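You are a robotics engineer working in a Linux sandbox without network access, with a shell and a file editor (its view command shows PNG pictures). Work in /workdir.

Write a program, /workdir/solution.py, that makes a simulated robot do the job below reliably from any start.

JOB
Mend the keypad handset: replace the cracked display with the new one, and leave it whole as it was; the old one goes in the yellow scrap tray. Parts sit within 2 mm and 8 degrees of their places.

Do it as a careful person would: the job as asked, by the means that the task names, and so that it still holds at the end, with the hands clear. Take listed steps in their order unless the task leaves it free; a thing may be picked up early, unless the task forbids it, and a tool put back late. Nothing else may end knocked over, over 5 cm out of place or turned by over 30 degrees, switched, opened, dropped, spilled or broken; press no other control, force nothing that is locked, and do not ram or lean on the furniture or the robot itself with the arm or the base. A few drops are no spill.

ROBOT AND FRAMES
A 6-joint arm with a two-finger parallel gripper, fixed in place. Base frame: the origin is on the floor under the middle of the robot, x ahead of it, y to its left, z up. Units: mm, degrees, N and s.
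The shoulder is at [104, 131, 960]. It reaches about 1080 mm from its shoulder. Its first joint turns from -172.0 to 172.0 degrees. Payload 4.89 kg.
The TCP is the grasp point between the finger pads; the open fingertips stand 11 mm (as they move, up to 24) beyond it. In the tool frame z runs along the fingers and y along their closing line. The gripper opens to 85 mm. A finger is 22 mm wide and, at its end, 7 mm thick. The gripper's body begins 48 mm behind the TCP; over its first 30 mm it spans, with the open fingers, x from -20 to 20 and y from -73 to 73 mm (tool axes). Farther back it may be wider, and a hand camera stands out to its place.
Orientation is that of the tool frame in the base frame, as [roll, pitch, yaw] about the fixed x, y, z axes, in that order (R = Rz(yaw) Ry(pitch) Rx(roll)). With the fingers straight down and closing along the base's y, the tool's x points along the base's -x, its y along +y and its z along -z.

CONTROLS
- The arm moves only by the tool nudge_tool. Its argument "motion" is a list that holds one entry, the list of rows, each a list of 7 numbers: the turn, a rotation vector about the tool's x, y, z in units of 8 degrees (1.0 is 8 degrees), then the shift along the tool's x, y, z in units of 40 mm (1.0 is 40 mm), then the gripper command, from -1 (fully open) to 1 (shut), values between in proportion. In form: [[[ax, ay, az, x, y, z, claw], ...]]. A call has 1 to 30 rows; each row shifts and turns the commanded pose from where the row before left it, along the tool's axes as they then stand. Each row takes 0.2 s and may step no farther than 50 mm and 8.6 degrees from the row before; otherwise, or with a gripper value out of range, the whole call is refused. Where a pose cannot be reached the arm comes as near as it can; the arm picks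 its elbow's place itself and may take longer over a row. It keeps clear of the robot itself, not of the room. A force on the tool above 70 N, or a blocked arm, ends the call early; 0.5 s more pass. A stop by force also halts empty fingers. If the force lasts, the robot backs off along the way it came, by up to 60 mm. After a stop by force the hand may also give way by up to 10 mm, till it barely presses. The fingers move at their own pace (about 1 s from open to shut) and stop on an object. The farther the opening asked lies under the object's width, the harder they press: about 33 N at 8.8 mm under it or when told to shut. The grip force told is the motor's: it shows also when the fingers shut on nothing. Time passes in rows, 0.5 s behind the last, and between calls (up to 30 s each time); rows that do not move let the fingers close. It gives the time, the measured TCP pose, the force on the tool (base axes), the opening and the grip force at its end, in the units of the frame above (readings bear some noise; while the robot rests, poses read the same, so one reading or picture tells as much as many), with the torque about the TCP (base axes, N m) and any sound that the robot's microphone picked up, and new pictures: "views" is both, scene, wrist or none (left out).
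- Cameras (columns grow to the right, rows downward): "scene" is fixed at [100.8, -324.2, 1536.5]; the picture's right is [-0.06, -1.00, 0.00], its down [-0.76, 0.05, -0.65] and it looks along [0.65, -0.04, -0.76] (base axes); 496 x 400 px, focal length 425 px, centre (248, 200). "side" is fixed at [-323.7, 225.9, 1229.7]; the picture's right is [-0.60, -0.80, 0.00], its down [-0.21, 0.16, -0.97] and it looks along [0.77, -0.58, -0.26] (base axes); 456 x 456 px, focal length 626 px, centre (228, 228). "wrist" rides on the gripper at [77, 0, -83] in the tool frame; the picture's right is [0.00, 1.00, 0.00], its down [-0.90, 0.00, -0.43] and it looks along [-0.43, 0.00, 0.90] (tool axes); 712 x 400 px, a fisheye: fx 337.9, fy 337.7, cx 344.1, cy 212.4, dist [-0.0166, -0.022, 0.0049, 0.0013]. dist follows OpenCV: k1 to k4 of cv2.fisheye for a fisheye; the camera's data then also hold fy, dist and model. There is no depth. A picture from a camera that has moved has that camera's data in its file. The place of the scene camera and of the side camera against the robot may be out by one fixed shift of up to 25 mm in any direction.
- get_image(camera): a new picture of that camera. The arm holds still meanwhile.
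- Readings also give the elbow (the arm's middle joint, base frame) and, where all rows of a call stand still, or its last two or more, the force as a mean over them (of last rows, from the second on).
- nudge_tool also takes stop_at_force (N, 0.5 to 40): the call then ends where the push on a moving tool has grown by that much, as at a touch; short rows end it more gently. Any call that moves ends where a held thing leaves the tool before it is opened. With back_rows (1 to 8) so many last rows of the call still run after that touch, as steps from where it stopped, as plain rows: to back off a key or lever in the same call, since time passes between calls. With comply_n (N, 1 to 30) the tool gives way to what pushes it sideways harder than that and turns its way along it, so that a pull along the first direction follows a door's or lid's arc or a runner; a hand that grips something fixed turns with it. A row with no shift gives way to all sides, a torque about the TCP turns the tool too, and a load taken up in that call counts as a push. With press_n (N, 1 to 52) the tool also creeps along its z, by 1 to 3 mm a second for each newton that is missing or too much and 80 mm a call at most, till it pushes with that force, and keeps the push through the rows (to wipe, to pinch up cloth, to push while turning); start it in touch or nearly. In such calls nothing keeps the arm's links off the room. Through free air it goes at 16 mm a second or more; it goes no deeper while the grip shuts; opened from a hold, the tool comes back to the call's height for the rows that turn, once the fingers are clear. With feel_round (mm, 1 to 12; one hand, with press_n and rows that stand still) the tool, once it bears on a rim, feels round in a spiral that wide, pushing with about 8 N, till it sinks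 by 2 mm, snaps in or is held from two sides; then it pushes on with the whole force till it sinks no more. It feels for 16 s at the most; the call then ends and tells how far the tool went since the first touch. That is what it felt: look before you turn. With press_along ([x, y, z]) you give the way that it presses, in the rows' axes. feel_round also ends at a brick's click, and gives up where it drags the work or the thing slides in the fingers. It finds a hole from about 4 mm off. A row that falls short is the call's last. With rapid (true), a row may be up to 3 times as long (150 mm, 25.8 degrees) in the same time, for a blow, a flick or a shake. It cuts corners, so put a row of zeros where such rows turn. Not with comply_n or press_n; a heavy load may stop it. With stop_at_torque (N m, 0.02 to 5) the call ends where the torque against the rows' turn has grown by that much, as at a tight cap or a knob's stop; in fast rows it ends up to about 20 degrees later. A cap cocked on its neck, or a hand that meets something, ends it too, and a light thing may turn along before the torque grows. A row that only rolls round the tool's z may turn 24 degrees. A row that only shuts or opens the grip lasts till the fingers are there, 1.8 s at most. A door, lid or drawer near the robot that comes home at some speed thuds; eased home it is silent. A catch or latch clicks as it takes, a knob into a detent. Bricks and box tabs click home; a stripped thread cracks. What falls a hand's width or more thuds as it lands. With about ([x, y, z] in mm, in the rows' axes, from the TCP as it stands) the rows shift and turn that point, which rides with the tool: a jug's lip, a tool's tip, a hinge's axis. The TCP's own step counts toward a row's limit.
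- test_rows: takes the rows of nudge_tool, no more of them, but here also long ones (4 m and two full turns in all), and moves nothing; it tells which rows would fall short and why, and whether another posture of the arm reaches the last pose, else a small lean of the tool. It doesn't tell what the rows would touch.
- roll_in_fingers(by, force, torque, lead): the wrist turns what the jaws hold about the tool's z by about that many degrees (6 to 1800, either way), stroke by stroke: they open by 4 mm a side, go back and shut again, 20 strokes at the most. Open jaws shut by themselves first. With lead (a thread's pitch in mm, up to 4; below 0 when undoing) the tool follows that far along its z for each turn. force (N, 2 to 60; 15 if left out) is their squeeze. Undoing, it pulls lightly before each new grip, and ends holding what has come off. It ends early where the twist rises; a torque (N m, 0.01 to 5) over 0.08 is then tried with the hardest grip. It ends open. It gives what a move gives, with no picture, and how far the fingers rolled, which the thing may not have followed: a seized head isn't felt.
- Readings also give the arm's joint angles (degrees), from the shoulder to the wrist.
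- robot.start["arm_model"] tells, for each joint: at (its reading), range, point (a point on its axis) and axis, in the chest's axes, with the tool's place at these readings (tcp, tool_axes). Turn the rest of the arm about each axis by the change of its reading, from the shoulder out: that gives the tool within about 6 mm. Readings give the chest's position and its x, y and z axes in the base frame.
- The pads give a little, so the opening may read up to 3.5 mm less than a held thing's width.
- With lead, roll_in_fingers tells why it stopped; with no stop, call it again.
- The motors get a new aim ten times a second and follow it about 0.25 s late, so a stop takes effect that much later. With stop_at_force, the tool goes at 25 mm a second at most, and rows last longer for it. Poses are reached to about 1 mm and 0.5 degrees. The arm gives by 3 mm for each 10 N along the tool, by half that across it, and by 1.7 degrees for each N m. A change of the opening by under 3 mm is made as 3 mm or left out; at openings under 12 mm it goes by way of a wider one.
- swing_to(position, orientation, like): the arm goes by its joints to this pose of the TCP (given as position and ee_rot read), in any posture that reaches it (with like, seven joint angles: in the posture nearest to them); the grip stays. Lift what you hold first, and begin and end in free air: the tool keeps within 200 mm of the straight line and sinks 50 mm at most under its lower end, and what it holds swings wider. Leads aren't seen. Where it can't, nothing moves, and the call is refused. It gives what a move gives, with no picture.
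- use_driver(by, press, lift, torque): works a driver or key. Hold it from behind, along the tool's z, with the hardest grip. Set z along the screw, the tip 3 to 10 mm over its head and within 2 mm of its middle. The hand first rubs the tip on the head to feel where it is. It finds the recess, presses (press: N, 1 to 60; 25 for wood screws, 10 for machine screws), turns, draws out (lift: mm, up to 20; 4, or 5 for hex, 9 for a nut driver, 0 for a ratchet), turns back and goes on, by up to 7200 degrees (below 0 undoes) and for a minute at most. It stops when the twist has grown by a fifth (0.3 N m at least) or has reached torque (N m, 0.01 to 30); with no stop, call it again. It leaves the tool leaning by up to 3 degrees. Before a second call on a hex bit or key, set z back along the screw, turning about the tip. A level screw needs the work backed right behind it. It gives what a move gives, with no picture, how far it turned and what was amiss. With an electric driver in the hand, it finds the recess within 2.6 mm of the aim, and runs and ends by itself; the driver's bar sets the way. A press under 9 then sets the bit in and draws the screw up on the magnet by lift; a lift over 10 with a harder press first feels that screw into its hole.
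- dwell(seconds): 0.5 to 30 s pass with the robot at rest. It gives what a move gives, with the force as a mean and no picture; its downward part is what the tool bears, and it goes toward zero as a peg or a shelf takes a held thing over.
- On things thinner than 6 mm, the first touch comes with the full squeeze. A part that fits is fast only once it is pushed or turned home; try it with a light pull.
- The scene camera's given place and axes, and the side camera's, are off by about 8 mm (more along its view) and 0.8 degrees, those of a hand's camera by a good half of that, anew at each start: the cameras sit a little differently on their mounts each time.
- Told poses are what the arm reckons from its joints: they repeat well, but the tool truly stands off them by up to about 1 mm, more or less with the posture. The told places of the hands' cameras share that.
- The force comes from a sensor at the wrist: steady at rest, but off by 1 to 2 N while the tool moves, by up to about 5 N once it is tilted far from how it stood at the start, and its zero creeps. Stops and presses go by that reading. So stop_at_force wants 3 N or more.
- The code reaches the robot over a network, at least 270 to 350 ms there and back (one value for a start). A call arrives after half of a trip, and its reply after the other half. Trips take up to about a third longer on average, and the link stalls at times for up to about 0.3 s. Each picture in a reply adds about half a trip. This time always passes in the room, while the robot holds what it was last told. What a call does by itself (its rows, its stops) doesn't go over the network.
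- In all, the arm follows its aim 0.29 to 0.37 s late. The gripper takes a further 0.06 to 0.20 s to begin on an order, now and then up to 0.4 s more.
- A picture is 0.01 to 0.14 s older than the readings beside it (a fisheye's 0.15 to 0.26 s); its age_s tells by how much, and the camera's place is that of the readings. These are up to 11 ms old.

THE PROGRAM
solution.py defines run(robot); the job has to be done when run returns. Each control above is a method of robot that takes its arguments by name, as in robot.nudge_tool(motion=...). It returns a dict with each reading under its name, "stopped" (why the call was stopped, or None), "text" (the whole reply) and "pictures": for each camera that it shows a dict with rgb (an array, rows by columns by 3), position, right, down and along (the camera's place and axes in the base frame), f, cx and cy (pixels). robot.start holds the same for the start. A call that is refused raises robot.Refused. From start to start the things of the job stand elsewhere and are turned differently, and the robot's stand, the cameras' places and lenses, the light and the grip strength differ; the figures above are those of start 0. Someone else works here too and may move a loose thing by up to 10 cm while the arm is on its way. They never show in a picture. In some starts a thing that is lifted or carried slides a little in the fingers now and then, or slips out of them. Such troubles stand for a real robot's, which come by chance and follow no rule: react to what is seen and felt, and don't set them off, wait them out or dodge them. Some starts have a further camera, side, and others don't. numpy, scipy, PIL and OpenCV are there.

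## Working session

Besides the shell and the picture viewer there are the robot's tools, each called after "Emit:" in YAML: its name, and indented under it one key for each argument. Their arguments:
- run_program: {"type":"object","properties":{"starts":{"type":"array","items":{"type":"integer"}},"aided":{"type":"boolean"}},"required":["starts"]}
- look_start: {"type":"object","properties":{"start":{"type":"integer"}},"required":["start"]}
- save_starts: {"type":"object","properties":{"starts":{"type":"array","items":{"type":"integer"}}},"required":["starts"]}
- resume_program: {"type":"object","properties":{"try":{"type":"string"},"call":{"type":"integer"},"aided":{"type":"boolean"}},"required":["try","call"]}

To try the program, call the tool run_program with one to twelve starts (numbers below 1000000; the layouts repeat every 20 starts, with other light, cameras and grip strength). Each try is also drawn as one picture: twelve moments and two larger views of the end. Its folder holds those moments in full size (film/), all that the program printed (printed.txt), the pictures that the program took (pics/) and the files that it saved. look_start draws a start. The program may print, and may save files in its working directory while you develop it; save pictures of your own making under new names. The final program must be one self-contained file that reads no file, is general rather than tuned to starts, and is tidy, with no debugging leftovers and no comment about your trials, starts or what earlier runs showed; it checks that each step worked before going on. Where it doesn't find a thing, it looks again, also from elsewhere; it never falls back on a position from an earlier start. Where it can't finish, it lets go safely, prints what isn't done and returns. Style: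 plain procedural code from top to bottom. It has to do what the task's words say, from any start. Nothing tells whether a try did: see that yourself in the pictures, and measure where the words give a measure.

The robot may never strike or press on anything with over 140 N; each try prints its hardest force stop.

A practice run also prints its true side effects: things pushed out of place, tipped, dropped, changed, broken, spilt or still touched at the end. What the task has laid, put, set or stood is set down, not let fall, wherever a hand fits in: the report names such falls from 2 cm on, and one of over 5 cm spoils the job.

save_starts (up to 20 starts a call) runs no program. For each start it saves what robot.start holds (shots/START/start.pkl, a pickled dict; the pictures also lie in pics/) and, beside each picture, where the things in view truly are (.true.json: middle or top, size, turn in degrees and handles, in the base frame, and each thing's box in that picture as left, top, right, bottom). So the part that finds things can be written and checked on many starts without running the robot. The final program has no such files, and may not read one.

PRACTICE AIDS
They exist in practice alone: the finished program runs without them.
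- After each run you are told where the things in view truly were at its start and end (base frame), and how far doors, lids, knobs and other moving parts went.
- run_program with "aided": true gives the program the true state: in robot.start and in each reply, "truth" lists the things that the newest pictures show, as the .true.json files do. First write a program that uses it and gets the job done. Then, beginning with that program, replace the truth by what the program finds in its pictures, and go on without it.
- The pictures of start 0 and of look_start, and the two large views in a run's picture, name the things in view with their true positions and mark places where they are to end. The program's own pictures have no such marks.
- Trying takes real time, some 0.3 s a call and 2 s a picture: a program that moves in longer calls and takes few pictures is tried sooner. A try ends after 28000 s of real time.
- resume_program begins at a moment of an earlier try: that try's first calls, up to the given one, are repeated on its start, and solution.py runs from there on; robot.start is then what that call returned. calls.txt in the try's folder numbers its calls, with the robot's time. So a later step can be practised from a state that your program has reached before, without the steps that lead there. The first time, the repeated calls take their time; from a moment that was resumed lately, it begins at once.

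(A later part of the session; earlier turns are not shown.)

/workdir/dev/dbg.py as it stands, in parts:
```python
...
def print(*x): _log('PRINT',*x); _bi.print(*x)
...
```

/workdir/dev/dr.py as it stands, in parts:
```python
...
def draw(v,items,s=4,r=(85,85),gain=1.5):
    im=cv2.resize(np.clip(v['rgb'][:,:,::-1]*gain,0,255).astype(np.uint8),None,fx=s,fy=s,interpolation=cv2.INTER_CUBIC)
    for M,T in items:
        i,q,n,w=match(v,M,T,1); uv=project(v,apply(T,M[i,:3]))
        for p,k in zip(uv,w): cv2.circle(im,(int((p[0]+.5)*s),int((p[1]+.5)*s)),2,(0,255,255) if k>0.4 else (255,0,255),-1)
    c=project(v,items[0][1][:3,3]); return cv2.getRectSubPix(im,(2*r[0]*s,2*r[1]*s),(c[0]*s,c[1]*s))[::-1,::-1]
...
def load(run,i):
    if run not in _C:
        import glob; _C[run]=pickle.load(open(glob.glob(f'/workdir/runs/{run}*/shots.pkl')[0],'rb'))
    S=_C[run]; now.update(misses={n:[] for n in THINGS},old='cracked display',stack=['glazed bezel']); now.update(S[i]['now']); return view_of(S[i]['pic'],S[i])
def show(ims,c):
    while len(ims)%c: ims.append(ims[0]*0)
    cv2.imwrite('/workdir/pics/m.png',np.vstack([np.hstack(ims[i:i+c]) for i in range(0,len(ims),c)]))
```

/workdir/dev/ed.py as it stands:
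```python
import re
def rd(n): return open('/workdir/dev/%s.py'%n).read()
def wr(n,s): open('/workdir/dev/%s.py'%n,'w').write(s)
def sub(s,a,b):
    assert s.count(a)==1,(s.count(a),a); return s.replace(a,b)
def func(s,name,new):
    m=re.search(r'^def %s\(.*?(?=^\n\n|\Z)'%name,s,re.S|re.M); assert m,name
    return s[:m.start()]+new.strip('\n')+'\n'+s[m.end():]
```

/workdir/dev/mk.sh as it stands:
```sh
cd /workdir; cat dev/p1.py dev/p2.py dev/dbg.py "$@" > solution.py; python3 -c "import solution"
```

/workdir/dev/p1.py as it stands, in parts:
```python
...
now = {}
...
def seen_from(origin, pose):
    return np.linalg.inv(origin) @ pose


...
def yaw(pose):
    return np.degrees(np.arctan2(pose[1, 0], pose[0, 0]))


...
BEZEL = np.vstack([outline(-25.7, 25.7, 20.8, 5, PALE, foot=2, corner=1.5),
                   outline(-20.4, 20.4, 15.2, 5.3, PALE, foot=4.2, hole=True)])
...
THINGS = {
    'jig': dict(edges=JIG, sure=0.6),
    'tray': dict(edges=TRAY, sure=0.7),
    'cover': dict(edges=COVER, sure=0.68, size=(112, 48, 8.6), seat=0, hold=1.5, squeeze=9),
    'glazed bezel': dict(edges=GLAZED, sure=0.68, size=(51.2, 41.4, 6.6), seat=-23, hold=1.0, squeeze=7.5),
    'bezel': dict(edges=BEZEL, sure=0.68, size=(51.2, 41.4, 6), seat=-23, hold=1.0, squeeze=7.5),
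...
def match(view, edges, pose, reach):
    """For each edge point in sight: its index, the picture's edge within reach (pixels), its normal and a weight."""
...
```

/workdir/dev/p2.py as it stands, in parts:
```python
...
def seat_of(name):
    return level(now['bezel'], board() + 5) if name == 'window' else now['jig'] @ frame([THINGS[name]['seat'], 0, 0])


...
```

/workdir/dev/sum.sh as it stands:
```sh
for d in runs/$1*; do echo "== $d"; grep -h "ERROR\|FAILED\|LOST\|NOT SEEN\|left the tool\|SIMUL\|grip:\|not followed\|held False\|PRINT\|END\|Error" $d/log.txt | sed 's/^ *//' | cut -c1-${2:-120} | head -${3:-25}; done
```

Emit:
run_program:
  starts: [300,301,303,304,305,306,307,308,309,310,311,313]

```text
start 300: the program ran to its end; ended at 370 s after 180 calls; force stops 0; side effects: none; picture: runs/031_start300/film.png
truly, at the start (base frame, mm): rubber keypad middle [635.0, -444.0, 769.0], turned 180.0 degrees; new display middle [525.0, -418.0, 752.0], turned -177.0 degrees; white display bezel middle [635.0, -496.0, 768.0], turned 180.0 degrees; clear display window middle [635.0, -496.0, 771.0], turned 180.0 degrees; red front cover middle [635.0, -473.0, 769.0], turned 180.0 degrees; cracked display middle [635.0, -496.0, 767.0], turned 180.0 degrees; scrap top [790.0, -398.0, 747.0], turned 180.0 degrees; clamped keypad handset middle [635.0, -473.0, 755.0], turned 180.0 degrees; green parts mat middle [635.0, -463.0, 745.0], turned 180.0 degrees; yellow scrap tray middle [790.0, -398.0, 752.0], turned 180.0 degrees; keypad handset leaflet middle [606.0, -755.0, 873.0], turned -172.0 degrees
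truly, at the end (base frame, mm): rubber keypad middle [635.0, -445.0, 769.0], turned 180.0 degrees; new display middle [635.0, -496.0, 767.0], turned -180.0 degrees; white display bezel middle [635.0, -496.0, 768.0], turned 180.0 degrees; clear display window middle [635.0, -496.0, 771.0], turned 180.0 degrees; red front cover middle [635.0, -473.0, 769.0], turned -180.0 degrees; cracked display middle [789.0, -397.0, 749.0], turned 180.0 degrees; scrap top [790.0, -398.0, 747.0], turned 180.0 degrees; clamped keypad handset middle [635.0, -473.0, 755.0], turned 180.0 degrees; green parts mat middle [635.0, -463.0, 745.0], turned -180.0 degrees; yellow scrap tray middle [790.0, -398.0, 752.0], turned 180.0 degrees; keypad handset leaflet middle [606.0, -755.0, 873.0], turned -172.0 degrees
Done: the new display is in, the cover has snapped on and the cracked display lies in the tray.

start 301: the program ran to its end; ended at 386 s after 194 calls; force stops 0; side effects: none; picture: runs/031_start301/film.png
truly, at the start (base frame, mm): rubber keypad middle [635.0, -444.0, 769.0], turned 180.0 degrees; new display middle [525.0, -418.0, 752.0], turned -177.0 degrees; white display bezel middle [635.0, -496.0, 768.0], turned 180.0 degrees; clear display window middle [635.0, -496.0, 771.0], turned 180.0 degrees; red front cover middle [635.0, -473.0, 769.0], turned 180.0 degrees; cracked display middle [635.0, -496.0, 767.0], turned 180.0 degrees; scrap top [790.0, -398.0, 747.0], turned 180.0 degrees; green parts mat middle [635.0, -463.0, 745.0], turned 180.0 degrees; clamped keypad handset middle [635.0, -473.0, 755.0], turned 180.0 degrees; yellow scrap tray middle [790.0, -398.0, 752.0], turned 180.0 degrees
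truly, at the end (base frame, mm): rubber keypad middle [635.0, -445.0, 769.0], turned -180.0 degrees; new display middle [635.0, -496.0, 767.0], turned 180.0 degrees; white display bezel middle [636.0, -496.0, 768.0], turned -180.0 degrees; clear display window middle [636.0, -496.0, 771.0], turned -180.0 degrees; red front cover middle [635.0, -473.0, 769.0], turned -180.0 degrees; cracked display middle [790.0, -397.0, 749.0], turned -180.0 degrees; scrap top [790.0, -398.0, 747.0], turned 180.0 degrees; clamped keypad handset middle [635.0, -473.0, 755.0], turned -180.0 degrees; green parts mat middle [635.0, -463.0, 745.0], turned -180.0 degrees; yellow scrap tray middle [790.0, -398.0, 752.0], turned 180.0 degrees; keypad handset leaflet middle [721.0, -720.0, 873.0], turned -178.0 degrees
Done: the new display is in, the cover has snapped on and the cracked display lies in the tray.

start 303: the program ran to its end; ended at 396 s after 202 calls; force stops 0; side effects: none; picture: runs/031_start303/film.png
truly, at the start (base frame, mm): rubber keypad middle [585.0, -444.0, 769.0], turned 180.0 degrees; new display middle [475.0, -418.0, 752.0], turned -177.0 degrees; white display bezel middle [585.0, -496.0, 768.0], turned 180.0 degrees; clear display window middle [585.0, -496.0, 771.0], turned 180.0 degrees; red front cover middle [585.0, -473.0, 769.0], turned 180.0 degrees; cracked display middle [585.0, -496.0, 767.0], turned 180.0 degrees; scrap top [740.0, -398.0, 747.0], turned 180.0 degrees
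truly, at the end (base frame, mm): rubber keypad middle [585.0, -445.0, 769.0], turned 180.0 degrees; new display middle [585.0, -496.0, 767.0], turned 180.0 degrees; white display bezel middle [586.0, -496.0, 768.0], turned 180.0 degrees; clear display window middle [586.0, -496.0, 771.0], turned 180.0 degrees; red front cover middle [585.0, -473.0, 769.0], turned 180.0 degrees; cracked display middle [740.0, -398.0, 749.0], turned 180.0 degrees; scrap top [740.0, -398.0, 747.0], turned 180.0 degrees; clamped keypad handset middle [585.0, -473.0, 755.0], turned 180.0 degrees; green parts mat middle [585.0, -463.0, 745.0], turned -180.0 degrees; yellow scrap tray middle [740.0, -398.0, 752.0], turned 180.0 degrees; keypad handset leaflet middle [601.0, -764.0, 873.0], turned 173.0 degrees
Done: the new display is in, the cover has snapped on and the cracked display lies in the tray.

start 304: the program ran to its end; ended at 410 s after 215 calls; force stops 0; side effects: none; picture: runs/031_start304/film.png
truly, at the start (base frame, mm): rubber keypad middle [635.0, -544.0, 769.0], turned 180.0 degrees; new display middle [525.0, -518.0, 752.0], turned -177.0 degrees; white display bezel middle [635.0, -596.0, 768.0], turned 180.0 degrees; clear display window middle [635.0, -596.0, 771.0], turned 180.0 degrees; red front cover middle [635.0, -573.0, 769.0], turned 180.0 degrees; cracked display middle [635.0, -596.0, 767.0], turned 180.0 degrees; scrap top [790.0, -498.0, 747.0], turned 180.0 degrees
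truly, at the end (base frame, mm): rubber keypad middle [635.0, -545.0, 769.0], turned 180.0 degrees; new display middle [635.0, -596.0, 767.0], turned 180.0 degrees; white display bezel middle [635.0, -597.0, 768.0], turned 180.0 degrees; clear display window middle [635.0, -597.0, 771.0], turned 180.0 degrees; red front cover middle [635.0, -573.0, 769.0], turned -180.0 degrees; cracked display middle [790.0, -498.0, 749.0], turned 180.0 degrees; scrap top [790.0, -498.0, 747.0], turned 180.0 degrees; clamped keypad handset middle [635.0, -573.0, 755.0], turned 180.0 degrees; green parts mat middle [635.0, -563.0, 745.0], turned 180.0 degrees; yellow scrap tray middle [790.0, -498.0, 752.0], turned 180.0 degrees; keypad handset leaflet middle [648.0, -845.0, 873.0], turned 174.0 degrees
Done: the new display is in, the cover has snapped on and the cracked display lies in the tray.

start 305: the program ran to its end; ended at 358 s after 185 calls; force stops 0; side effects: none; picture: runs/031_start305/film.png
truly, at the start (base frame, mm): rubber keypad middle [635.0, -494.0, 769.0], turned 180.0 degrees; new display middle [525.0, -468.0, 752.0], turned -177.0 degrees; white display bezel middle [635.0, -546.0, 768.0], turned 180.0 degrees; clear display window middle [635.0, -546.0, 771.0], turned 180.0 degrees; red front cover middle [635.0, -523.0, 769.0], turned 180.0 degrees; cracked display middle [635.0, -546.0, 767.0], turned 180.0 degrees; scrap top [790.0, -448.0, 747.0], turned 180.0 degrees; green parts mat middle [635.0, -513.0, 745.0], turned 180.0 degrees; clamped keypad handset middle [635.0, -523.0, 755.0], turned 180.0 degrees; yellow scrap tray middle [790.0, -448.0, 752.0], turned 180.0 degrees
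truly, at the end (base frame, mm): rubber keypad middle [635.0, -495.0, 769.0], turned 180.0 degrees; new display middle [635.0, -546.0, 767.0], turned 180.0 degrees; white display bezel middle [635.0, -546.0, 768.0], turned 180.0 degrees; clear display window middle [635.0, -546.0, 771.0], turned 180.0 degrees; red front cover middle [635.0, -523.0, 769.0], turned -180.0 degrees; cracked display middle [790.0, -447.0, 749.0], turned -180.0 degrees; scrap top [790.0, -448.0, 747.0], turned 180.0 degrees; clamped keypad handset middle [635.0, -523.0, 755.0], turned 180.0 degrees; green parts mat middle [635.0, -513.0, 745.0], turned -180.0 degrees; yellow scrap tray middle [790.0, -448.0, 752.0], turned 180.0 degrees; keypad handset leaflet middle [634.0, -795.0, 873.0], turned -170.0 degrees
Done: the new display is in, the cover has snapped on and the cracked display lies in the tray.

start 306: the program ran to its end; ended at 379 s after 194 calls; force stops 0; side effects: none; picture: runs/031_start306/film.png
truly, at the start (base frame, mm): rubber keypad middle [535.0, -494.0, 769.0], turned 180.0 degrees; new display middle [425.0, -468.0, 752.0], turned -177.0 degrees; white display bezel middle [535.0, -546.0, 768.0], turned 180.0 degrees; clear display window middle [535.0, -546.0, 771.0], turned 180.0 degrees; red front cover middle [535.0, -523.0, 769.0], turned 180.0 degrees; cracked display middle [535.0, -546.0, 767.0], turned 180.0 degrees; scrap top [690.0, -448.0, 747.0], turned 180.0 degrees; red phone middle [-110.0, -701.0, 807.0], turned 180.0 degrees; blue phone middle [-188.0, -701.0, 807.0], turned -180.0 degrees
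truly, at the end (base frame, mm): rubber keypad middle [535.0, -495.0, 769.0], turned -180.0 degrees; new display middle [535.0, -547.0, 767.0], turned -180.0 degrees; white display bezel middle [535.0, -546.0, 768.0], turned -180.0 degrees; clear display window middle [535.0, -546.0, 771.0], turned -180.0 degrees; red front cover middle [535.0, -523.0, 769.0], turned 180.0 degrees; cracked display middle [690.0, -447.0, 749.0], turned 180.0 degrees; scrap top [690.0, -448.0, 747.0], turned 180.0 degrees; clamped keypad handset middle [535.0, -523.0, 755.0], turned -180.0 degrees; green parts mat middle [535.0, -513.0, 745.0], turned -180.0 degrees; yellow scrap tray middle [690.0, -448.0, 752.0], turned 180.0 degrees; keypad handset leaflet middle [499.0, -795.0, 873.0], turned 171.0 degrees
Done: the new display is in, the cover has snapped on and the cracked display lies in the tray.

start 307: the program ran to its end; ended at 393 s after 194 calls; force stops 0; side effects: none; picture: runs/031_start307/film.png
truly, at the start (base frame, mm): rubber keypad middle [585.0, -444.0, 769.0], turned 180.0 degrees; new display middle [475.0, -418.0, 752.0], turned -177.0 degrees; white display bezel middle [585.0, -496.0, 768.0], turned 180.0 degrees; clear display window middle [585.0, -496.0, 771.0], turned 180.0 degrees; red front cover middle [585.0, -473.0, 769.0], turned 180.0 degrees; cracked display middle [585.0, -496.0, 767.0], turned 180.0 degrees; scrap top [740.0, -398.0, 747.0], turned 180.0 degrees
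truly, at the end (base frame, mm): rubber keypad middle [585.0, -445.0, 769.0], turned 180.0 degrees; new display middle [585.0, -496.0, 767.0], turned 180.0 degrees; white display bezel middle [585.0, -496.0, 768.0], turned -180.0 degrees; clear display window middle [585.0, -496.0, 771.0], turned -180.0 degrees; red front cover middle [585.0, -473.0, 769.0], turned 180.0 degrees; cracked display middle [739.0, -396.0, 749.0], turned 180.0 degrees; scrap top [740.0, -398.0, 747.0], turned 180.0 degrees; clamped keypad handset middle [585.0, -473.0, 755.0], turned 180.0 degrees; green parts mat middle [585.0, -463.0, 745.0], turned 180.0 degrees; yellow scrap tray middle [740.0, -398.0, 752.0], turned 180.0 degrees; keypad handset leaflet middle [715.0, -775.0, 873.0], turned -169.0 degrees
Done: the new display is in, the cover has snapped on and the cracked display lies in the tray.

start 308: the program ran to its end; ended at 355 s after 190 calls; force stops 0; side effects: none; picture: runs/031_start308/film.png
truly, at the start (base frame, mm): rubber keypad middle [585.0, -544.0, 769.0], turned 180.0 degrees; new display middle [475.0, -518.0, 752.0], turned -177.0 degrees; white display bezel middle [585.0, -596.0, 768.0], turned 180.0 degrees; clear display window middle [585.0, -596.0, 771.0], turned 180.0 degrees; red front cover middle [585.0, -573.0, 769.0], turned 180.0 degrees; cracked display middle [585.0, -596.0, 767.0], turned 180.0 degrees; scrap top [740.0, -498.0, 747.0], turned 180.0 degrees
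truly, at the end (base frame, mm): rubber keypad middle [585.0, -545.0, 769.0], turned 180.0 degrees; new display middle [585.0, -597.0, 767.0], turned 180.0 degrees; white display bezel middle [585.0, -596.0, 768.0], turned 180.0 degrees; clear display window middle [586.0, -596.0, 771.0], turned 180.0 degrees; red front cover middle [585.0, -573.0, 769.0], turned 180.0 degrees; cracked display middle [740.0, -497.0, 749.0], turned 180.0 degrees; scrap top [740.0, -498.0, 747.0], turned 180.0 degrees; clamped keypad handset middle [585.0, -573.0, 755.0], turned 180.0 degrees; green parts mat middle [585.0, -563.0, 745.0], turned -180.0 degrees; yellow scrap tray middle [740.0, -498.0, 752.0], turned 180.0 degrees; keypad handset leaflet middle [565.0, -864.0, 873.0], turned -168.0 degrees
Done: the new display is in, the cover has snapped on and the cracked display lies in the tray.

start 309: the program ran to its end; ended at 794 s after 444 calls; force stops 0; side effects: none; picture: runs/031_start309/film.png
truly, at the start (base frame, mm): rubber keypad middle [535.0, -444.0, 769.0], turned 180.0 degrees; new display middle [425.0, -418.0, 752.0], turned -177.0 degrees; white display bezel middle [535.0, -496.0, 768.0], turned 180.0 degrees; clear display window middle [535.0, -496.0, 771.0], turned 180.0 degrees; red front cover middle [535.0, -473.0, 769.0], turned 180.0 degrees; cracked display middle [535.0, -496.0, 767.0], turned 180.0 degrees; scrap top [690.0, -398.0, 747.0], turned 180.0 degrees
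truly, at the end (base frame, mm): rubber keypad middle [535.0, -445.0, 769.0], turned 180.0 degrees; new display middle [534.0, -496.0, 767.0], turned 180.0 degrees; white display bezel middle [534.0, -496.0, 768.0], turned -180.0 degrees; clear display window middle [535.0, -496.0, 771.0], turned 180.0 degrees; red front cover middle [535.0, -473.0, 769.0], turned -180.0 degrees; cracked display middle [689.0, -399.0, 749.0], turned 180.0 degrees; scrap top [690.0, -398.0, 747.0], turned 180.0 degrees; clamped keypad handset middle [535.0, -473.0, 755.0], turned 180.0 degrees; green parts mat middle [535.0, -463.0, 745.0], turned 180.0 degrees; yellow scrap tray middle [690.0, -398.0, 752.0], turned 180.0 degrees; keypad handset leaflet middle [543.0, -769.0, 873.0], turned -169.0 degrees
Done: the new display is in, the cover has snapped on and the cracked display lies in the tray.

start 310: the program ran to its end; ended at 377 s after 200 calls; force stops 0; side effects: none; picture: runs/031_start310/film.png
truly, at the start (base frame, mm): rubber keypad middle [585.0, -444.0, 769.0], turned 180.0 degrees; new display middle [475.0, -418.0, 752.0], turned -177.0 degrees; white display bezel middle [585.0, -496.0, 768.0], turned 180.0 degrees; clear display window middle [585.0, -496.0, 771.0], turned 180.0 degrees; red front cover middle [585.0, -473.0, 769.0], turned 180.0 degrees; cracked display middle [585.0, -496.0, 767.0], turned 180.0 degrees; scrap top [740.0, -398.0, 747.0], turned 180.0 degrees
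truly, at the end (base frame, mm): rubber keypad middle [585.0, -445.0, 769.0], turned 180.0 degrees; new display middle [585.0, -496.0, 767.0], turned -180.0 degrees; white display bezel middle [585.0, -496.0, 768.0], turned 180.0 degrees; clear display window middle [585.0, -496.0, 771.0], turned 180.0 degrees; red front cover middle [585.0, -473.0, 769.0], turned -180.0 degrees; cracked display middle [740.0, -397.0, 749.0], turned -180.0 degrees; scrap top [740.0, -398.0, 747.0], turned -180.0 degrees; clamped keypad handset middle [585.0, -473.0, 755.0], turned 180.0 degrees; green parts mat middle [585.0, -463.0, 745.0], turned -180.0 degrees; yellow scrap tray middle [740.0, -398.0, 752.0], turned -180.0 degrees; keypad handset leaflet middle [670.0, -779.0, 873.0], turned -175.0 degrees
Done: the new display is in, the cover has snapped on and the cracked display lies in the tray.

start 311: the program ran to its end; ended at 365 s after 178 calls; force stops 0; side effects: none; picture: runs/031_start311/film.png
truly, at the start (base frame, mm): rubber keypad middle [485.0, -544.0, 769.0], turned 180.0 degrees; new display middle [375.0, -518.0, 752.0], turned -177.0 degrees; white display bezel middle [485.0, -596.0, 768.0], turned 180.0 degrees; clear display window middle [485.0, -596.0, 771.0], turned 180.0 degrees; red front cover middle [485.0, -573.0, 769.0], turned 180.0 degrees; cracked display middle [485.0, -596.0, 767.0], turned 180.0 degrees; scrap top [640.0, -498.0, 747.0], turned 180.0 degrees; red phone middle [-160.0, -751.0, 807.0], turned 180.0 degrees
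truly, at the end (base frame, mm): rubber keypad middle [485.0, -545.0, 769.0], turned 180.0 degrees; new display middle [485.0, -596.0, 767.0], turned 180.0 degrees; white display bezel middle [485.0, -596.0, 768.0], turned 180.0 degrees; clear display window middle [485.0, -596.0, 771.0], turned 180.0 degrees; red front cover middle [485.0, -573.0, 769.0], turned -180.0 degrees; cracked display middle [641.0, -498.0, 749.0], turned 180.0 degrees; scrap top [640.0, -498.0, 747.0], turned 180.0 degrees; clamped keypad handset middle [485.0, -573.0, 755.0], turned 180.0 degrees; green parts mat middle [485.0, -563.0, 745.0], turned -180.0 degrees; yellow scrap tray middle [640.0, -498.0, 752.0], turned 180.0 degrees; keypad handset leaflet middle [400.0, -847.0, 873.0], turned 176.0 degrees
Done: the new display is in, the cover has snapped on and the cracked display lies in the tray.

start 313: the program ran to its end; ended at 461 s after 231 calls; force stops 0; side effects: none; picture: runs/031_start313/film.png
truly, at the start (base frame, mm): rubber keypad middle [635.0, -494.0, 769.0], turned 180.0 degrees; new display middle [525.0, -468.0, 752.0], turned -177.0 degrees; white display bezel middle [635.0, -546.0, 768.0], turned 180.0 degrees; clear display window middle [635.0, -546.0, 771.0], turned 180.0 degrees; red front cover middle [635.0, -523.0, 769.0], turned 180.0 degrees; cracked display middle [635.0, -546.0, 767.0], turned 180.0 degrees; scrap top [790.0, -448.0, 747.0], turned 180.0 degrees; red phone middle [-10.0, -701.0, 807.0], turned 180.0 degrees; blue phone middle [-88.0, -701.0, 807.0], turned -180.0 degrees
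truly, at the end (base frame, mm): rubber keypad middle [635.0, -494.0, 769.0], turned -180.0 degrees; new display middle [635.0, -546.0, 767.0], turned -180.0 degrees; white display bezel middle [635.0, -545.0, 768.0], turned -180.0 degrees; clear display window middle [635.0, -546.0, 771.0], turned -180.0 degrees; red front cover middle [635.0, -523.0, 769.0], turned -180.0 degrees; cracked display middle [789.0, -448.0, 749.0], turned 179.0 degrees; scrap top [790.0, -448.0, 747.0], turned 180.0 degrees; clamped keypad handset middle [635.0, -523.0, 755.0], turned -180.0 degrees; green parts mat middle [635.0, -513.0, 745.0], turned -180.0 degrees; yellow scrap tray middle [790.0, -448.0, 752.0], turned 180.0 degrees; keypad handset leaflet middle [613.0, -810.0, 873.0], turned -172.0 degrees
Done: the new display is in, the cover has snapped on and the cracked display lies in the tray.
```

```bash
cd /workdir && sh dev/sum.sh 031 150 30 | grep -v "PRINT\|END"; echo; grep -v "^ *#" runs/031_start309/log.txt | sed 's/  */ /g' | cut -c1-130 | sed -n 14,110p
```

```text
== runs/031_start300
== runs/031_start301
== runs/031_start303
#77 [636.3, -495.7, 792.2] [-179.8, 0.0, 89.8] F [-0.3, 0.0, -0.2] gap 30.0 0.1 ['stopped in row 6: the held thing left the tool; the commande']
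LOST
LOST
grip: blocked 0.0 90 0.0 [-23.47 -49.9    6.56] [-0.    0.   88.13] wrist -51
== runs/031_start304
== runs/031_start305
== runs/031_start306
== runs/031_start307
== runs/031_start308
== runs/031_start309
measure bezel v19 NOT SEEN at [ -19.39 -180.97  -26.69] [-0.05 -0.25 -0.29] 
ERROR measure the window has left the bezel
ERROR inspect the window has left the bezel
ERROR put_aside the window has left the bezel
#145 [449.3, -459.0, 779.2] [-179.9, -0.2, 91.6] F [-0.5, 0.6, 0.6] gap 29.6 0.0 ['stopped in row 5: the held thing left the tool; the commande']
LOST
LINE-UP FAILED
LOST
grip: blocked 0.0 0 0.0 [22.32 88.97  1.71] [ 0.15  0.   -0.36] wrist 29
grip: blocked 0.0 0 0.0 [ -18.43 -181.29    1.97] [ -0.   -25.    -0.21] wrist 41
== runs/031_start310
#36 [651.6, -478.7, 794.3] [-179.9, -0.2, 89.6] F [0.4, 0.6, 0.1] gap 37.2 0.0 ['stopped in row 8: the held thing left the tool; the commande']
LOST
grip: blocked 0.0 90 0.0 [  3.42 -53.91   9.32] [-0.    0.   89.83] wrist -51
== runs/031_start311
== runs/031_start313
#110 [557.1, -518.9, 779.8] [180.0, 0.3, 91.2] F [-0.3, -0.4, 1.0] gap 27.7 0.0 ['stopped in row 6: the held thing left the tool; the commande']
LOST
LINE-UP FAILED
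LOST
grip: blocked 0.0 90 0.0 [13.66 83.09 -1.54] [-0.    0.   92.19] wrist -60

 measure cover v12 [ -38.69 -101.97 -22.1 ] [ 0. 0. -0.] q [0.87 0.98] jig [ 533.58 -473.71] 89.9
> put_aside glazed bezel call 44 t 95.5
 measure glazed bezel v15 [ 0.18 -0.05 0.24] [-0.14 -0.11 0.06] q [0.91 0.97] rim [0.86 0.41 0.43 1. ] jig [ 533.56 -473.56] 89.9
 spot [ -5. 154. -22.1] [0. 0. 0.]
 > pick glazed bezel call 50 t 105.2
 picked [ 0.71 0.14 23.49]
 spot [ -5. 154. -22.1] [0. 0. 0.]
 > set_down glazed bezel call 56 t 117.1
 spot [ -19. -181. -22.1] [0. 0. 0.]
 measure bezel v19 NOT SEEN at [ -19.39 -180.97 -26.69] [-0.05 -0.25 -0.29] 
 measure bezel v22 [-0.48 12.02 1.97] [-7.87 -1.7 -0.13] q [0.75 0.96] jig [ 533.51 -473.68] 89.9
 ERROR measure the window has left the bezel
 ERROR inspect the window has left the bezel
 ERROR put_aside the window has left the bezel
> put_aside cover call 78 t 182.2
 measure cover v24 [ -38.7 -101.92 -22.1 ] [ 0. 0. -0.06] q [0.86 0.94] jig [ 533.51 -473.68] 89.9
> put_aside window call 82 t 192.9
 measure window v26 [ 3.45 -181.02 -27.1 ] [ 0. 0. -0.39] q [0.87 0.9 ] jig [ 533.51 -473.68] 89.9
> put_aside bezel call 86 t 199.7
 measure bezel v29 [-0.49 11.99 1.95] [-5.77 -2.21 -0.4 ] q [0.79 0.91] jig [ 533.54 -473.44] 89.9
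 spot [ -5. 153. -22.1] [0. 0. 0.]
 > pick bezel call 92 t 209.4
 picked [ 0.17 0.24 22.52]
 spot [ -5. 153. -22.1] [0. 0. 0.]
 > set_down bezel call 98 t 220.9
 measure bezel v31 [ 17.58 153.39 -22.1 ] [ 0. 0. -0.2] q [0.84 0.86] jig [ 533.54 -473.44] 89.9
> scrap call 108 t 242.0
 measure cracked display v33 [ 0.13 0.16 -0.44] [-0.15 -0.39 -0.15] q [0.98 0.85] cr 33 jig [ 533.61 -473.54] 89.9
 > pick cracked display call 112 t 248.6
 picked [ 0.09 -0.21 22.79]
 > set_down cracked display call 121 t 270.9
 measure cracked display v36 [ 96.92 -153.85 -18.9 ] [ 0.15 -1.17 -0.38] q [0.89 0.78] cr 25 jig [ 533.61 -473.54] 89.9
> install new display call 131 t 286.8
 measure new display v38 [ 77.9 110.11 -15.72] [ 0.12 -0.6 2.85] q [0.99 0.91] cr 2 jig [ 533.61 -473.54] 89.9
 > pick new display call 135 t 293.6
 picked [-0.26 0.09 22.41]
 > line_up new display call 143 t 307.9
 LOST
 LINE-UP FAILED
 > set_down new display call 145 t 311.7
 LOST
 measure new display v40 [ 44.86 89.46 -18.55] [ -0.18 -10.39 -0.33] q [0.92 0.95] cr 1 jig [ 533.61 -473.54] 89.9
 > put_aside new display call 152 t 321.5
 measure new display v43 [ 45.32 89.02 -18.77] [ 0.15 -10.65 -0.39] q [0.91 0.93] cr 2 jig [ 533.25 -473.89] 89.9
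 spot [111. 78. -22.1] [0. 0. 0.]
 > pick new display call 158 t 336.0
 grip: blocked 0.0 0 0.0 [22.32 88.97 1.71] [ 0.15 0. -0.36] wrist 29
 picked [-0.02 -0.42 24.73]
 spot [111. 78. -22.1] [0. 0. 0.]
 > set_down new display call 164 t 354.1
 measure new display v45 [134.61 78.18 -22.1 ] [0. 0. 0.19] q [0.99 0.99] cr 1 jig [ 533.25 -473.89] 89.9
 > pick new display call 174 t 373.8
 picked [ 0.05 -0.19 22.79]
 > line_up new display call 180 t 386.2
 held True v46 [-0.01 -0.41 22.8 ] [ 0.06 -0.29 -0.04] q 0.80
 held True v47 [ 0.04 -0.42 22.8 ] [ 0.1 -0.29 -0.01] q 0.82
 > lay_in new display call 196 t 411.6
 touch [0.18 0.02 0.49] [0.1 0.19 0.23]
 measure new display v49 [ 0.24 0.07 -0.75] [ 0.19 -0.11 -0.12] q [0.98 0.83] cr 1 jig [ 533.53 -473.57] 89.9
> install bezel call 204 t 423.1
 measure bezel v51 [ 17.79 153.33 -21.62] [-1.57 -1.49 -0.19] q [0.87 0.97] jig [ 533.53 -473.57] 89.9
 > pick bezel call 208 t 429.9
 picked [-0.11 -0.51 23.51]
 > line_up bezel call 216 t 445.1
 held True v52 [-1.01 -0.52 23.56] [-0.47 -0.47 -0.31] q 0.85
 held True v53 [-0.2 -0.85 23.59] [ 1.2 0.08 -0.13] q 0.83
 > lay_in bezel call 232 t 469.1
 touch [-1.05 -0.38 2.29] [-0.3 0.33 0.05]
 touch [-0.11 0. 0.49] [-0.1 0.23 0.05]
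 measure bezel v55 [-0.52 0.36 -0.92] [0.32 0.51 0.11] q [0.76 0.94] jig [ 533.19 -473.78] 89.9
 > pick bezel call 242 t 485.2
 picked [ 0.2 -0.44 23.51]
 > line_up bezel call 248 t 497.6
 held True v56 [ 0.02 -0.56 23.48] [ 1.09 -0.16 0.45] q 0.85
 held True v57 [ 0.65 -0.28 23.47] [0.17 0.45 0.17] q 0.86
 > lay_in bezel call 259 t 509.6
 touch [ 0.45 -0.28 -0.78] [ 0.27 -0.05 0.02]
 measure bezel v59 [ 0.57 -0.2 -0.43] [ 2. -0.3 -0.07] q [0.83 0.79] jig [ 533.32 -473.66] 89.9
 > pick bezel call 267 t 521.5
 picked [ 0.59 -0.4 22.83]
 > line_up bezel call 273 t 533.6
 held True v60 [ 0.2 -0.51 22.82] [ 0.1 -1.1 0.25] q 0.88
 held True v61 [ 0.69 -0.51 22.83] [-0.16 -0.93 0.23] q 0.85
 > lay_in bezel call 289 t 551.4
 touch [-0.72 0.22 -0.01] [ 0.14 -0.17 -0.02]
 measure bezel v63 [-0.71 0.16 0.36] [ 2.09 -2.29 -0.21] q [0.85 0.92] jig [ 533.43 -473.57] 89.9
 > pick bezel call 297 t 563.2
 picked [-1.01 0.01 23.02]
 > line_up bezel call 303 t 574.7
 held True v64 [-1. -0.71 23. ] [-2.52 -0.87 -0.11] q 0.78
 held True v65 [-1.12 -0.11 22.97] [-2.66 0.7 -0.27] q 0.88
 > lay_in bezel call 319 t 592.6
 touch [0.37 0.72 1.58] [ 0.24 0.19 -0.14]
 touch [0.11 0.12 0.18] [ 0.24 0.09 -0.04]
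 measure bezel v67 [ 0.35 0.42 -0.86] [ 0.64 0.1 -0.24] q [0.82 0.87] jig [ 533.28 -473.57] 89.9
 > pick bezel call 329 t 609.1
 picked [-0.21 -0.29 23.26]
```

```bash
cd /workdir && grep -v "^ *#" runs/031_start309/log.txt | sed 's/  */ /g' | cut -c1-130 | sed -n '111,$p' | grep "measure\|touch\|install\|END"; cat dev/dr.py; grep -h "measure bezel" runs/02[678]*/log.txt | sed 's/  */ /g' | awk -F'[][]' '{split($2,a," "); if (a[1]*a[1]<9 && a[2]*a[2]<9) print}' | cut -c1-90
```

```text
 touch [-0.39 0.01 -0.95] [ 0.02 -0.29 -0.02]
 measure bezel v71 [ 0.56 0.31 -0.39] [ 2.23 -0.8 -0.25] q [0.83 0.85] jig [ 533.24 -473.67] 89.8
 touch [-0.06 0.15 0.64] [-0.24 0.14 0.2 ]
 measure bezel v75 [ 0.33 0.14 -0.52] [ 0.84 -0.45 0.04] q [0.92 0.89] jig [ 533.16 -473.55] 89.8
> install window call 382 t 683.5
 measure window v77 [ 3.98 -181.29 -27.1 ] [ 0. 0. -0.21] q [0.88 0.86] jig [ 533.16 -473.55] 89.8
 touch [ 0.21 0.09 -0.09] [-0.01 -0.26 0.02]
 measure window v81 [-0.05 -0.05 -0.26] [ 0.26 -0.1 -0.04] q [0.88 0.95] jig [ 533.12 -473.57] 89.8
> install cover call 407 t 730.6
 measure cover v83 [ -38.51 -102.54 -22.1 ] [0. 0. 0.02] q [0.83 0.95] jig [ 533.12 -473.57] 89.8
 touch [-0.17 0.45 0.98] [ 0.34 -0.2 0.04]
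 measure cover v87 [ 0.04 0.04 -0.31] [-0.17 0.01 0.06] q [0.95 0.93] jig [ 533.26 -473.67] 89.9
END calls 444 pics 88 t 793.5 real 1161 cpu 81
import sys; sys.path.insert(0,'/workdir')
import solution as s; from solution import *; import pickle,time
def draw(v,items,s=4,r=(85,85),gain=1.5):
    im=cv2.resize(np.clip(v['rgb'][:,:,::-1]*gain,0,255).astype(np.uint8),None,fx=s,fy=s,interpolation=cv2.INTER_CUBIC)
    for M,T in items:
        i,q,n,w=match(v,M,T,1); uv=project(v,apply(T,M[i,:3]))
        for p,k in zip(uv,w): cv2.circle(im,(int((p[0]+.5)*s),int((p[1]+.5)*s)),2,(0,255,255) if k>0.4 else (255,0,255),-1)
    c=project(v,items[0][1][:3,3]); return cv2.getRectSubPix(im,(2*r[0]*s,2*r[1]*s),(c[0]*s,c[1]*s))[::-1,::-1]
_C={}
def load(run,i):
    if run not in _C:
        import glob; _C[run]=pickle.load(open(glob.glob(f'/workdir/runs/{run}*/shots.pkl')[0],'rb'))
    S=_C[run]; now.update(misses={n:[] for n in THINGS},old='cracked display',stack=['glazed bezel']); now.update(S[i]['now']); return view_of(S[i]['pic'],S[i])
def show(ims,c):
    while len(ims)%c: ims.append(ims[0]*0)
    cv2.imwrite('/workdir/pics/m.png',np.vstack([np.hstack(ims[i:i+c]) for i in range(0,len(ims),c)]))
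 measure bezel v63 [ 0.17 0.25 -0.65] [0.53 0.03 0.04] q [0.87 0.91] jig [ 535.67 -473.41]
 measure bezel v88 [-0.02 0.24 -0.71] [ 0.67 -0.66 -0.12] q [0.9 0.82] jig [ 634.8 -522.45
```

```bash
cd /workdir && cat > dev/t13.py <<'E'
from dr import *
ims=[]
for i in (55,59,63):
    v0=load('031_start309',i-1); v1=load('031_start309',i)
    T=seat_of('bezel')
    ims+=[draw(v0,[(BEZEL,T)],s=3,r=(70,60)),draw(v1,[(BEZEL,T)],s=3,r=(70,60))]
show([ims[0],ims[2],ims[4],ims[1],ims[3],ims[5]],3)
E
cd dev && python3 t13.py
```

```text
(no output)
```

View /workdir/pics/m.png

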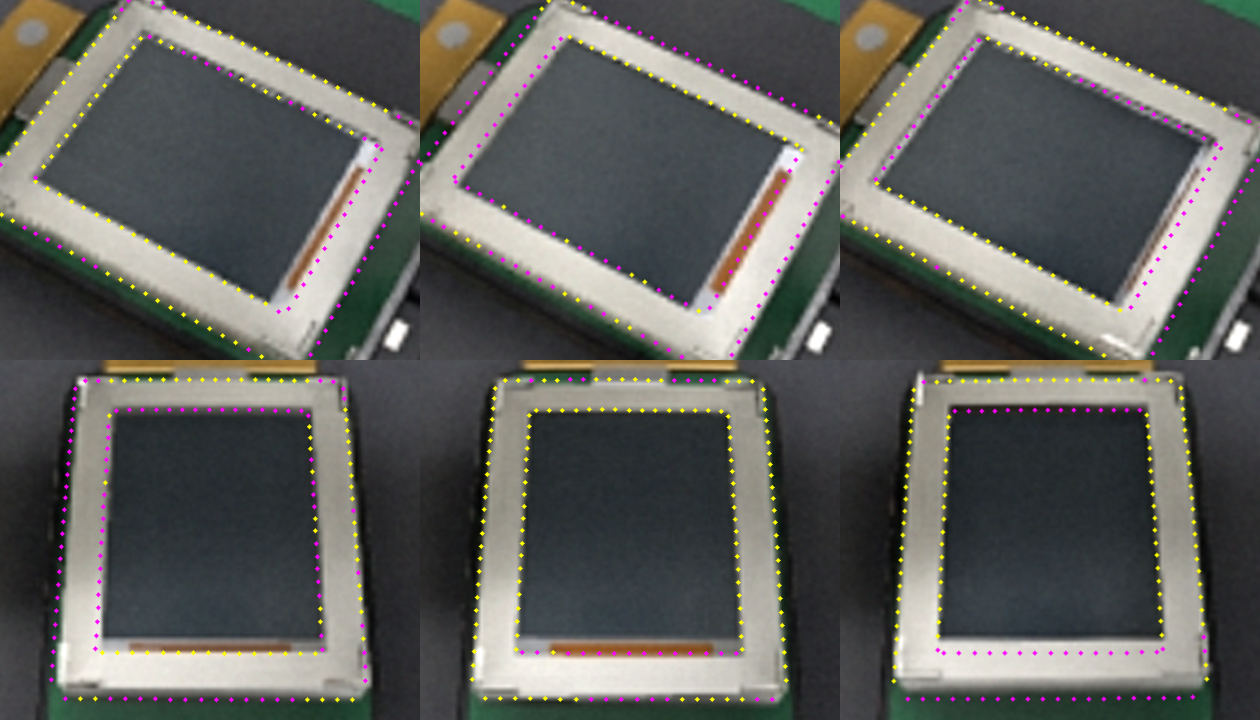

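```bash
cd /workdir && python3 - <<'E'
import glob,re,numpy as np,collections
np.set_printoptions(precision=2,suppress=True,linewidth=200)
S={'cover':(56,24),'glazed bezel':(25.6,20.7),'bezel':(25.6,20.7),'window':(24.2,19.2),'new display':(22,17),'cracked display':(22,17)}
D=collections.defaultdict(list)
for f in sorted(glob.glob('runs/02[678]*/log.txt')+glob.glob('runs/03[01]*/log.txt')):
    for l in open(f):
        m=re.match(r'\s*measure (.+) v(\d+) \[(.*?)\] \[(.*?)\]',l)
        if m:
            p=np.array(m[3].split(),float); a=np.array(m[4].split(),float)
            if abs(p[:2]).max()<3 and abs(p[2])<6:
                L,W=S[m[1]]; top=p[2]+W*abs(np.sin(np.radians(a[0])))+L*abs(np.sin(np.radians(a[1])))
                D[m[1]].append((abs(p[:2]).max(),p[2],np.hypot(a[0],a[1]),top,f[5:17]+' v'+m[2]))
for k,v in D.items():
    A=np.array([x[:4] for x in v]); print(k,len(v),'xy,z,tilt,top  p5',np.percentile(A,5,0),'p50',np.percentile(A,50,0),'p95',np.percentile(A,95,0))
    for x in v:
        if x[0]>0.95 or abs(x[1])>0.75 or x[2]>1.2 or x[3]>0.9: print('    ',np.array(x[:4]),x[4])
E
```

```text
cover 85 xy,z,tilt,top  p5 [ 0.03 -0.29  0.07 -0.16] p50 [0.09 0.1  0.21 0.25] p95 [0.23 0.36 0.49 0.58]
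glazed bezel 82 xy,z,tilt,top  p5 [ 0.04 -0.39  0.09 -0.23] p50 [ 0.24 -0.03  0.43  0.12] p95 [0.53 0.39 0.82 0.78]
     [0.18 0.58 0.89 1.04] 030_start162 v18
     [0.11 0.57 0.89 1.01] 030_start222 v15
cracked display 44 xy,z,tilt,top  p5 [ 0.04 -0.77  0.14 -0.55] p50 [ 0.12 -0.34  0.42 -0.17] p95 [0.34 0.07 1.2  0.29]
     [ 0.31 -0.33  1.22  0.14] 026_start25/ v19
     [ 0.34 -0.78  1.32 -0.14] 026_start30/ v32
     [ 0.27 -0.46  1.26  0.15] 027_start117 v23
     [ 0.15 -0.85  0.4  -0.68] 028_start118 v28
     [ 0.22 -0.98  0.85 -0.61] 030_start142 v19
new display 44 xy,z,tilt,top  p5 [ 0.08 -0.62  0.08 -0.52] p50 [ 0.25 -0.34  0.35 -0.13] p95 [0.48 0.53 1.16 1.03]
     [1.85 0.66 2.3  1.55] 026_start29/ v28
     [1.9  0.79 2.43 1.78] 027_start114 v40
     [0.42 0.57 1.13 1.12] 028_start112 v45
     [ 0.47 -0.8   0.44 -0.59] 028_start117 v82
bezel 8 xy,z,tilt,top  p5 [ 0.24 -0.9   0.56 -0.58] p50 [ 0.47 -0.58  0.95 -0.09] p95 [0.66 0.1  2.84 1.66]
     [ 0.52 -0.92  0.6  -0.58] 031_start309 v55
     [ 0.57 -0.43  2.02  0.43] 031_start309 v59
     [0.71 0.36 3.1  2.14] 031_start309 v63
     [ 0.42 -0.86  0.65 -0.58] 031_start309 v67
     [ 0.56 -0.39  2.37  0.77] 031_start309 v71
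window 3 xy,z,tilt,top  p5 [ 0.1  -0.32  0.26 -0.2 ] p50 [ 0.51 -0.26  0.28 -0.13] p95 [0.78 0.04 0.72 0.41]
```

```bash
cd /workdir/dev && python3 - <<'E'
from ed import *
b=rd('p2')
b=func(b,'is_seated','''
def is_seated(name):
    """Whether a part lies square in its seat with no corner standing up; the cover must also have snapped."""
    off = seen_from(seat_of(name), now[name])
    highest = off[2, 3] + np.abs(off[2, :2]) @ THINGS[name]['size'][:2] / 2
    in_place = np.abs(off[:2, 3]).max() < 1.1 and abs(yaw(off)) < 2 and off[2, 3] > -1.8 and highest < 1.3
    return in_place and (name != 'cover' or 'snap' in now['heard'])
''')
wr('p2',b)
E
cd ..; sh dev/mk.sh
```

```text
(no output)
```

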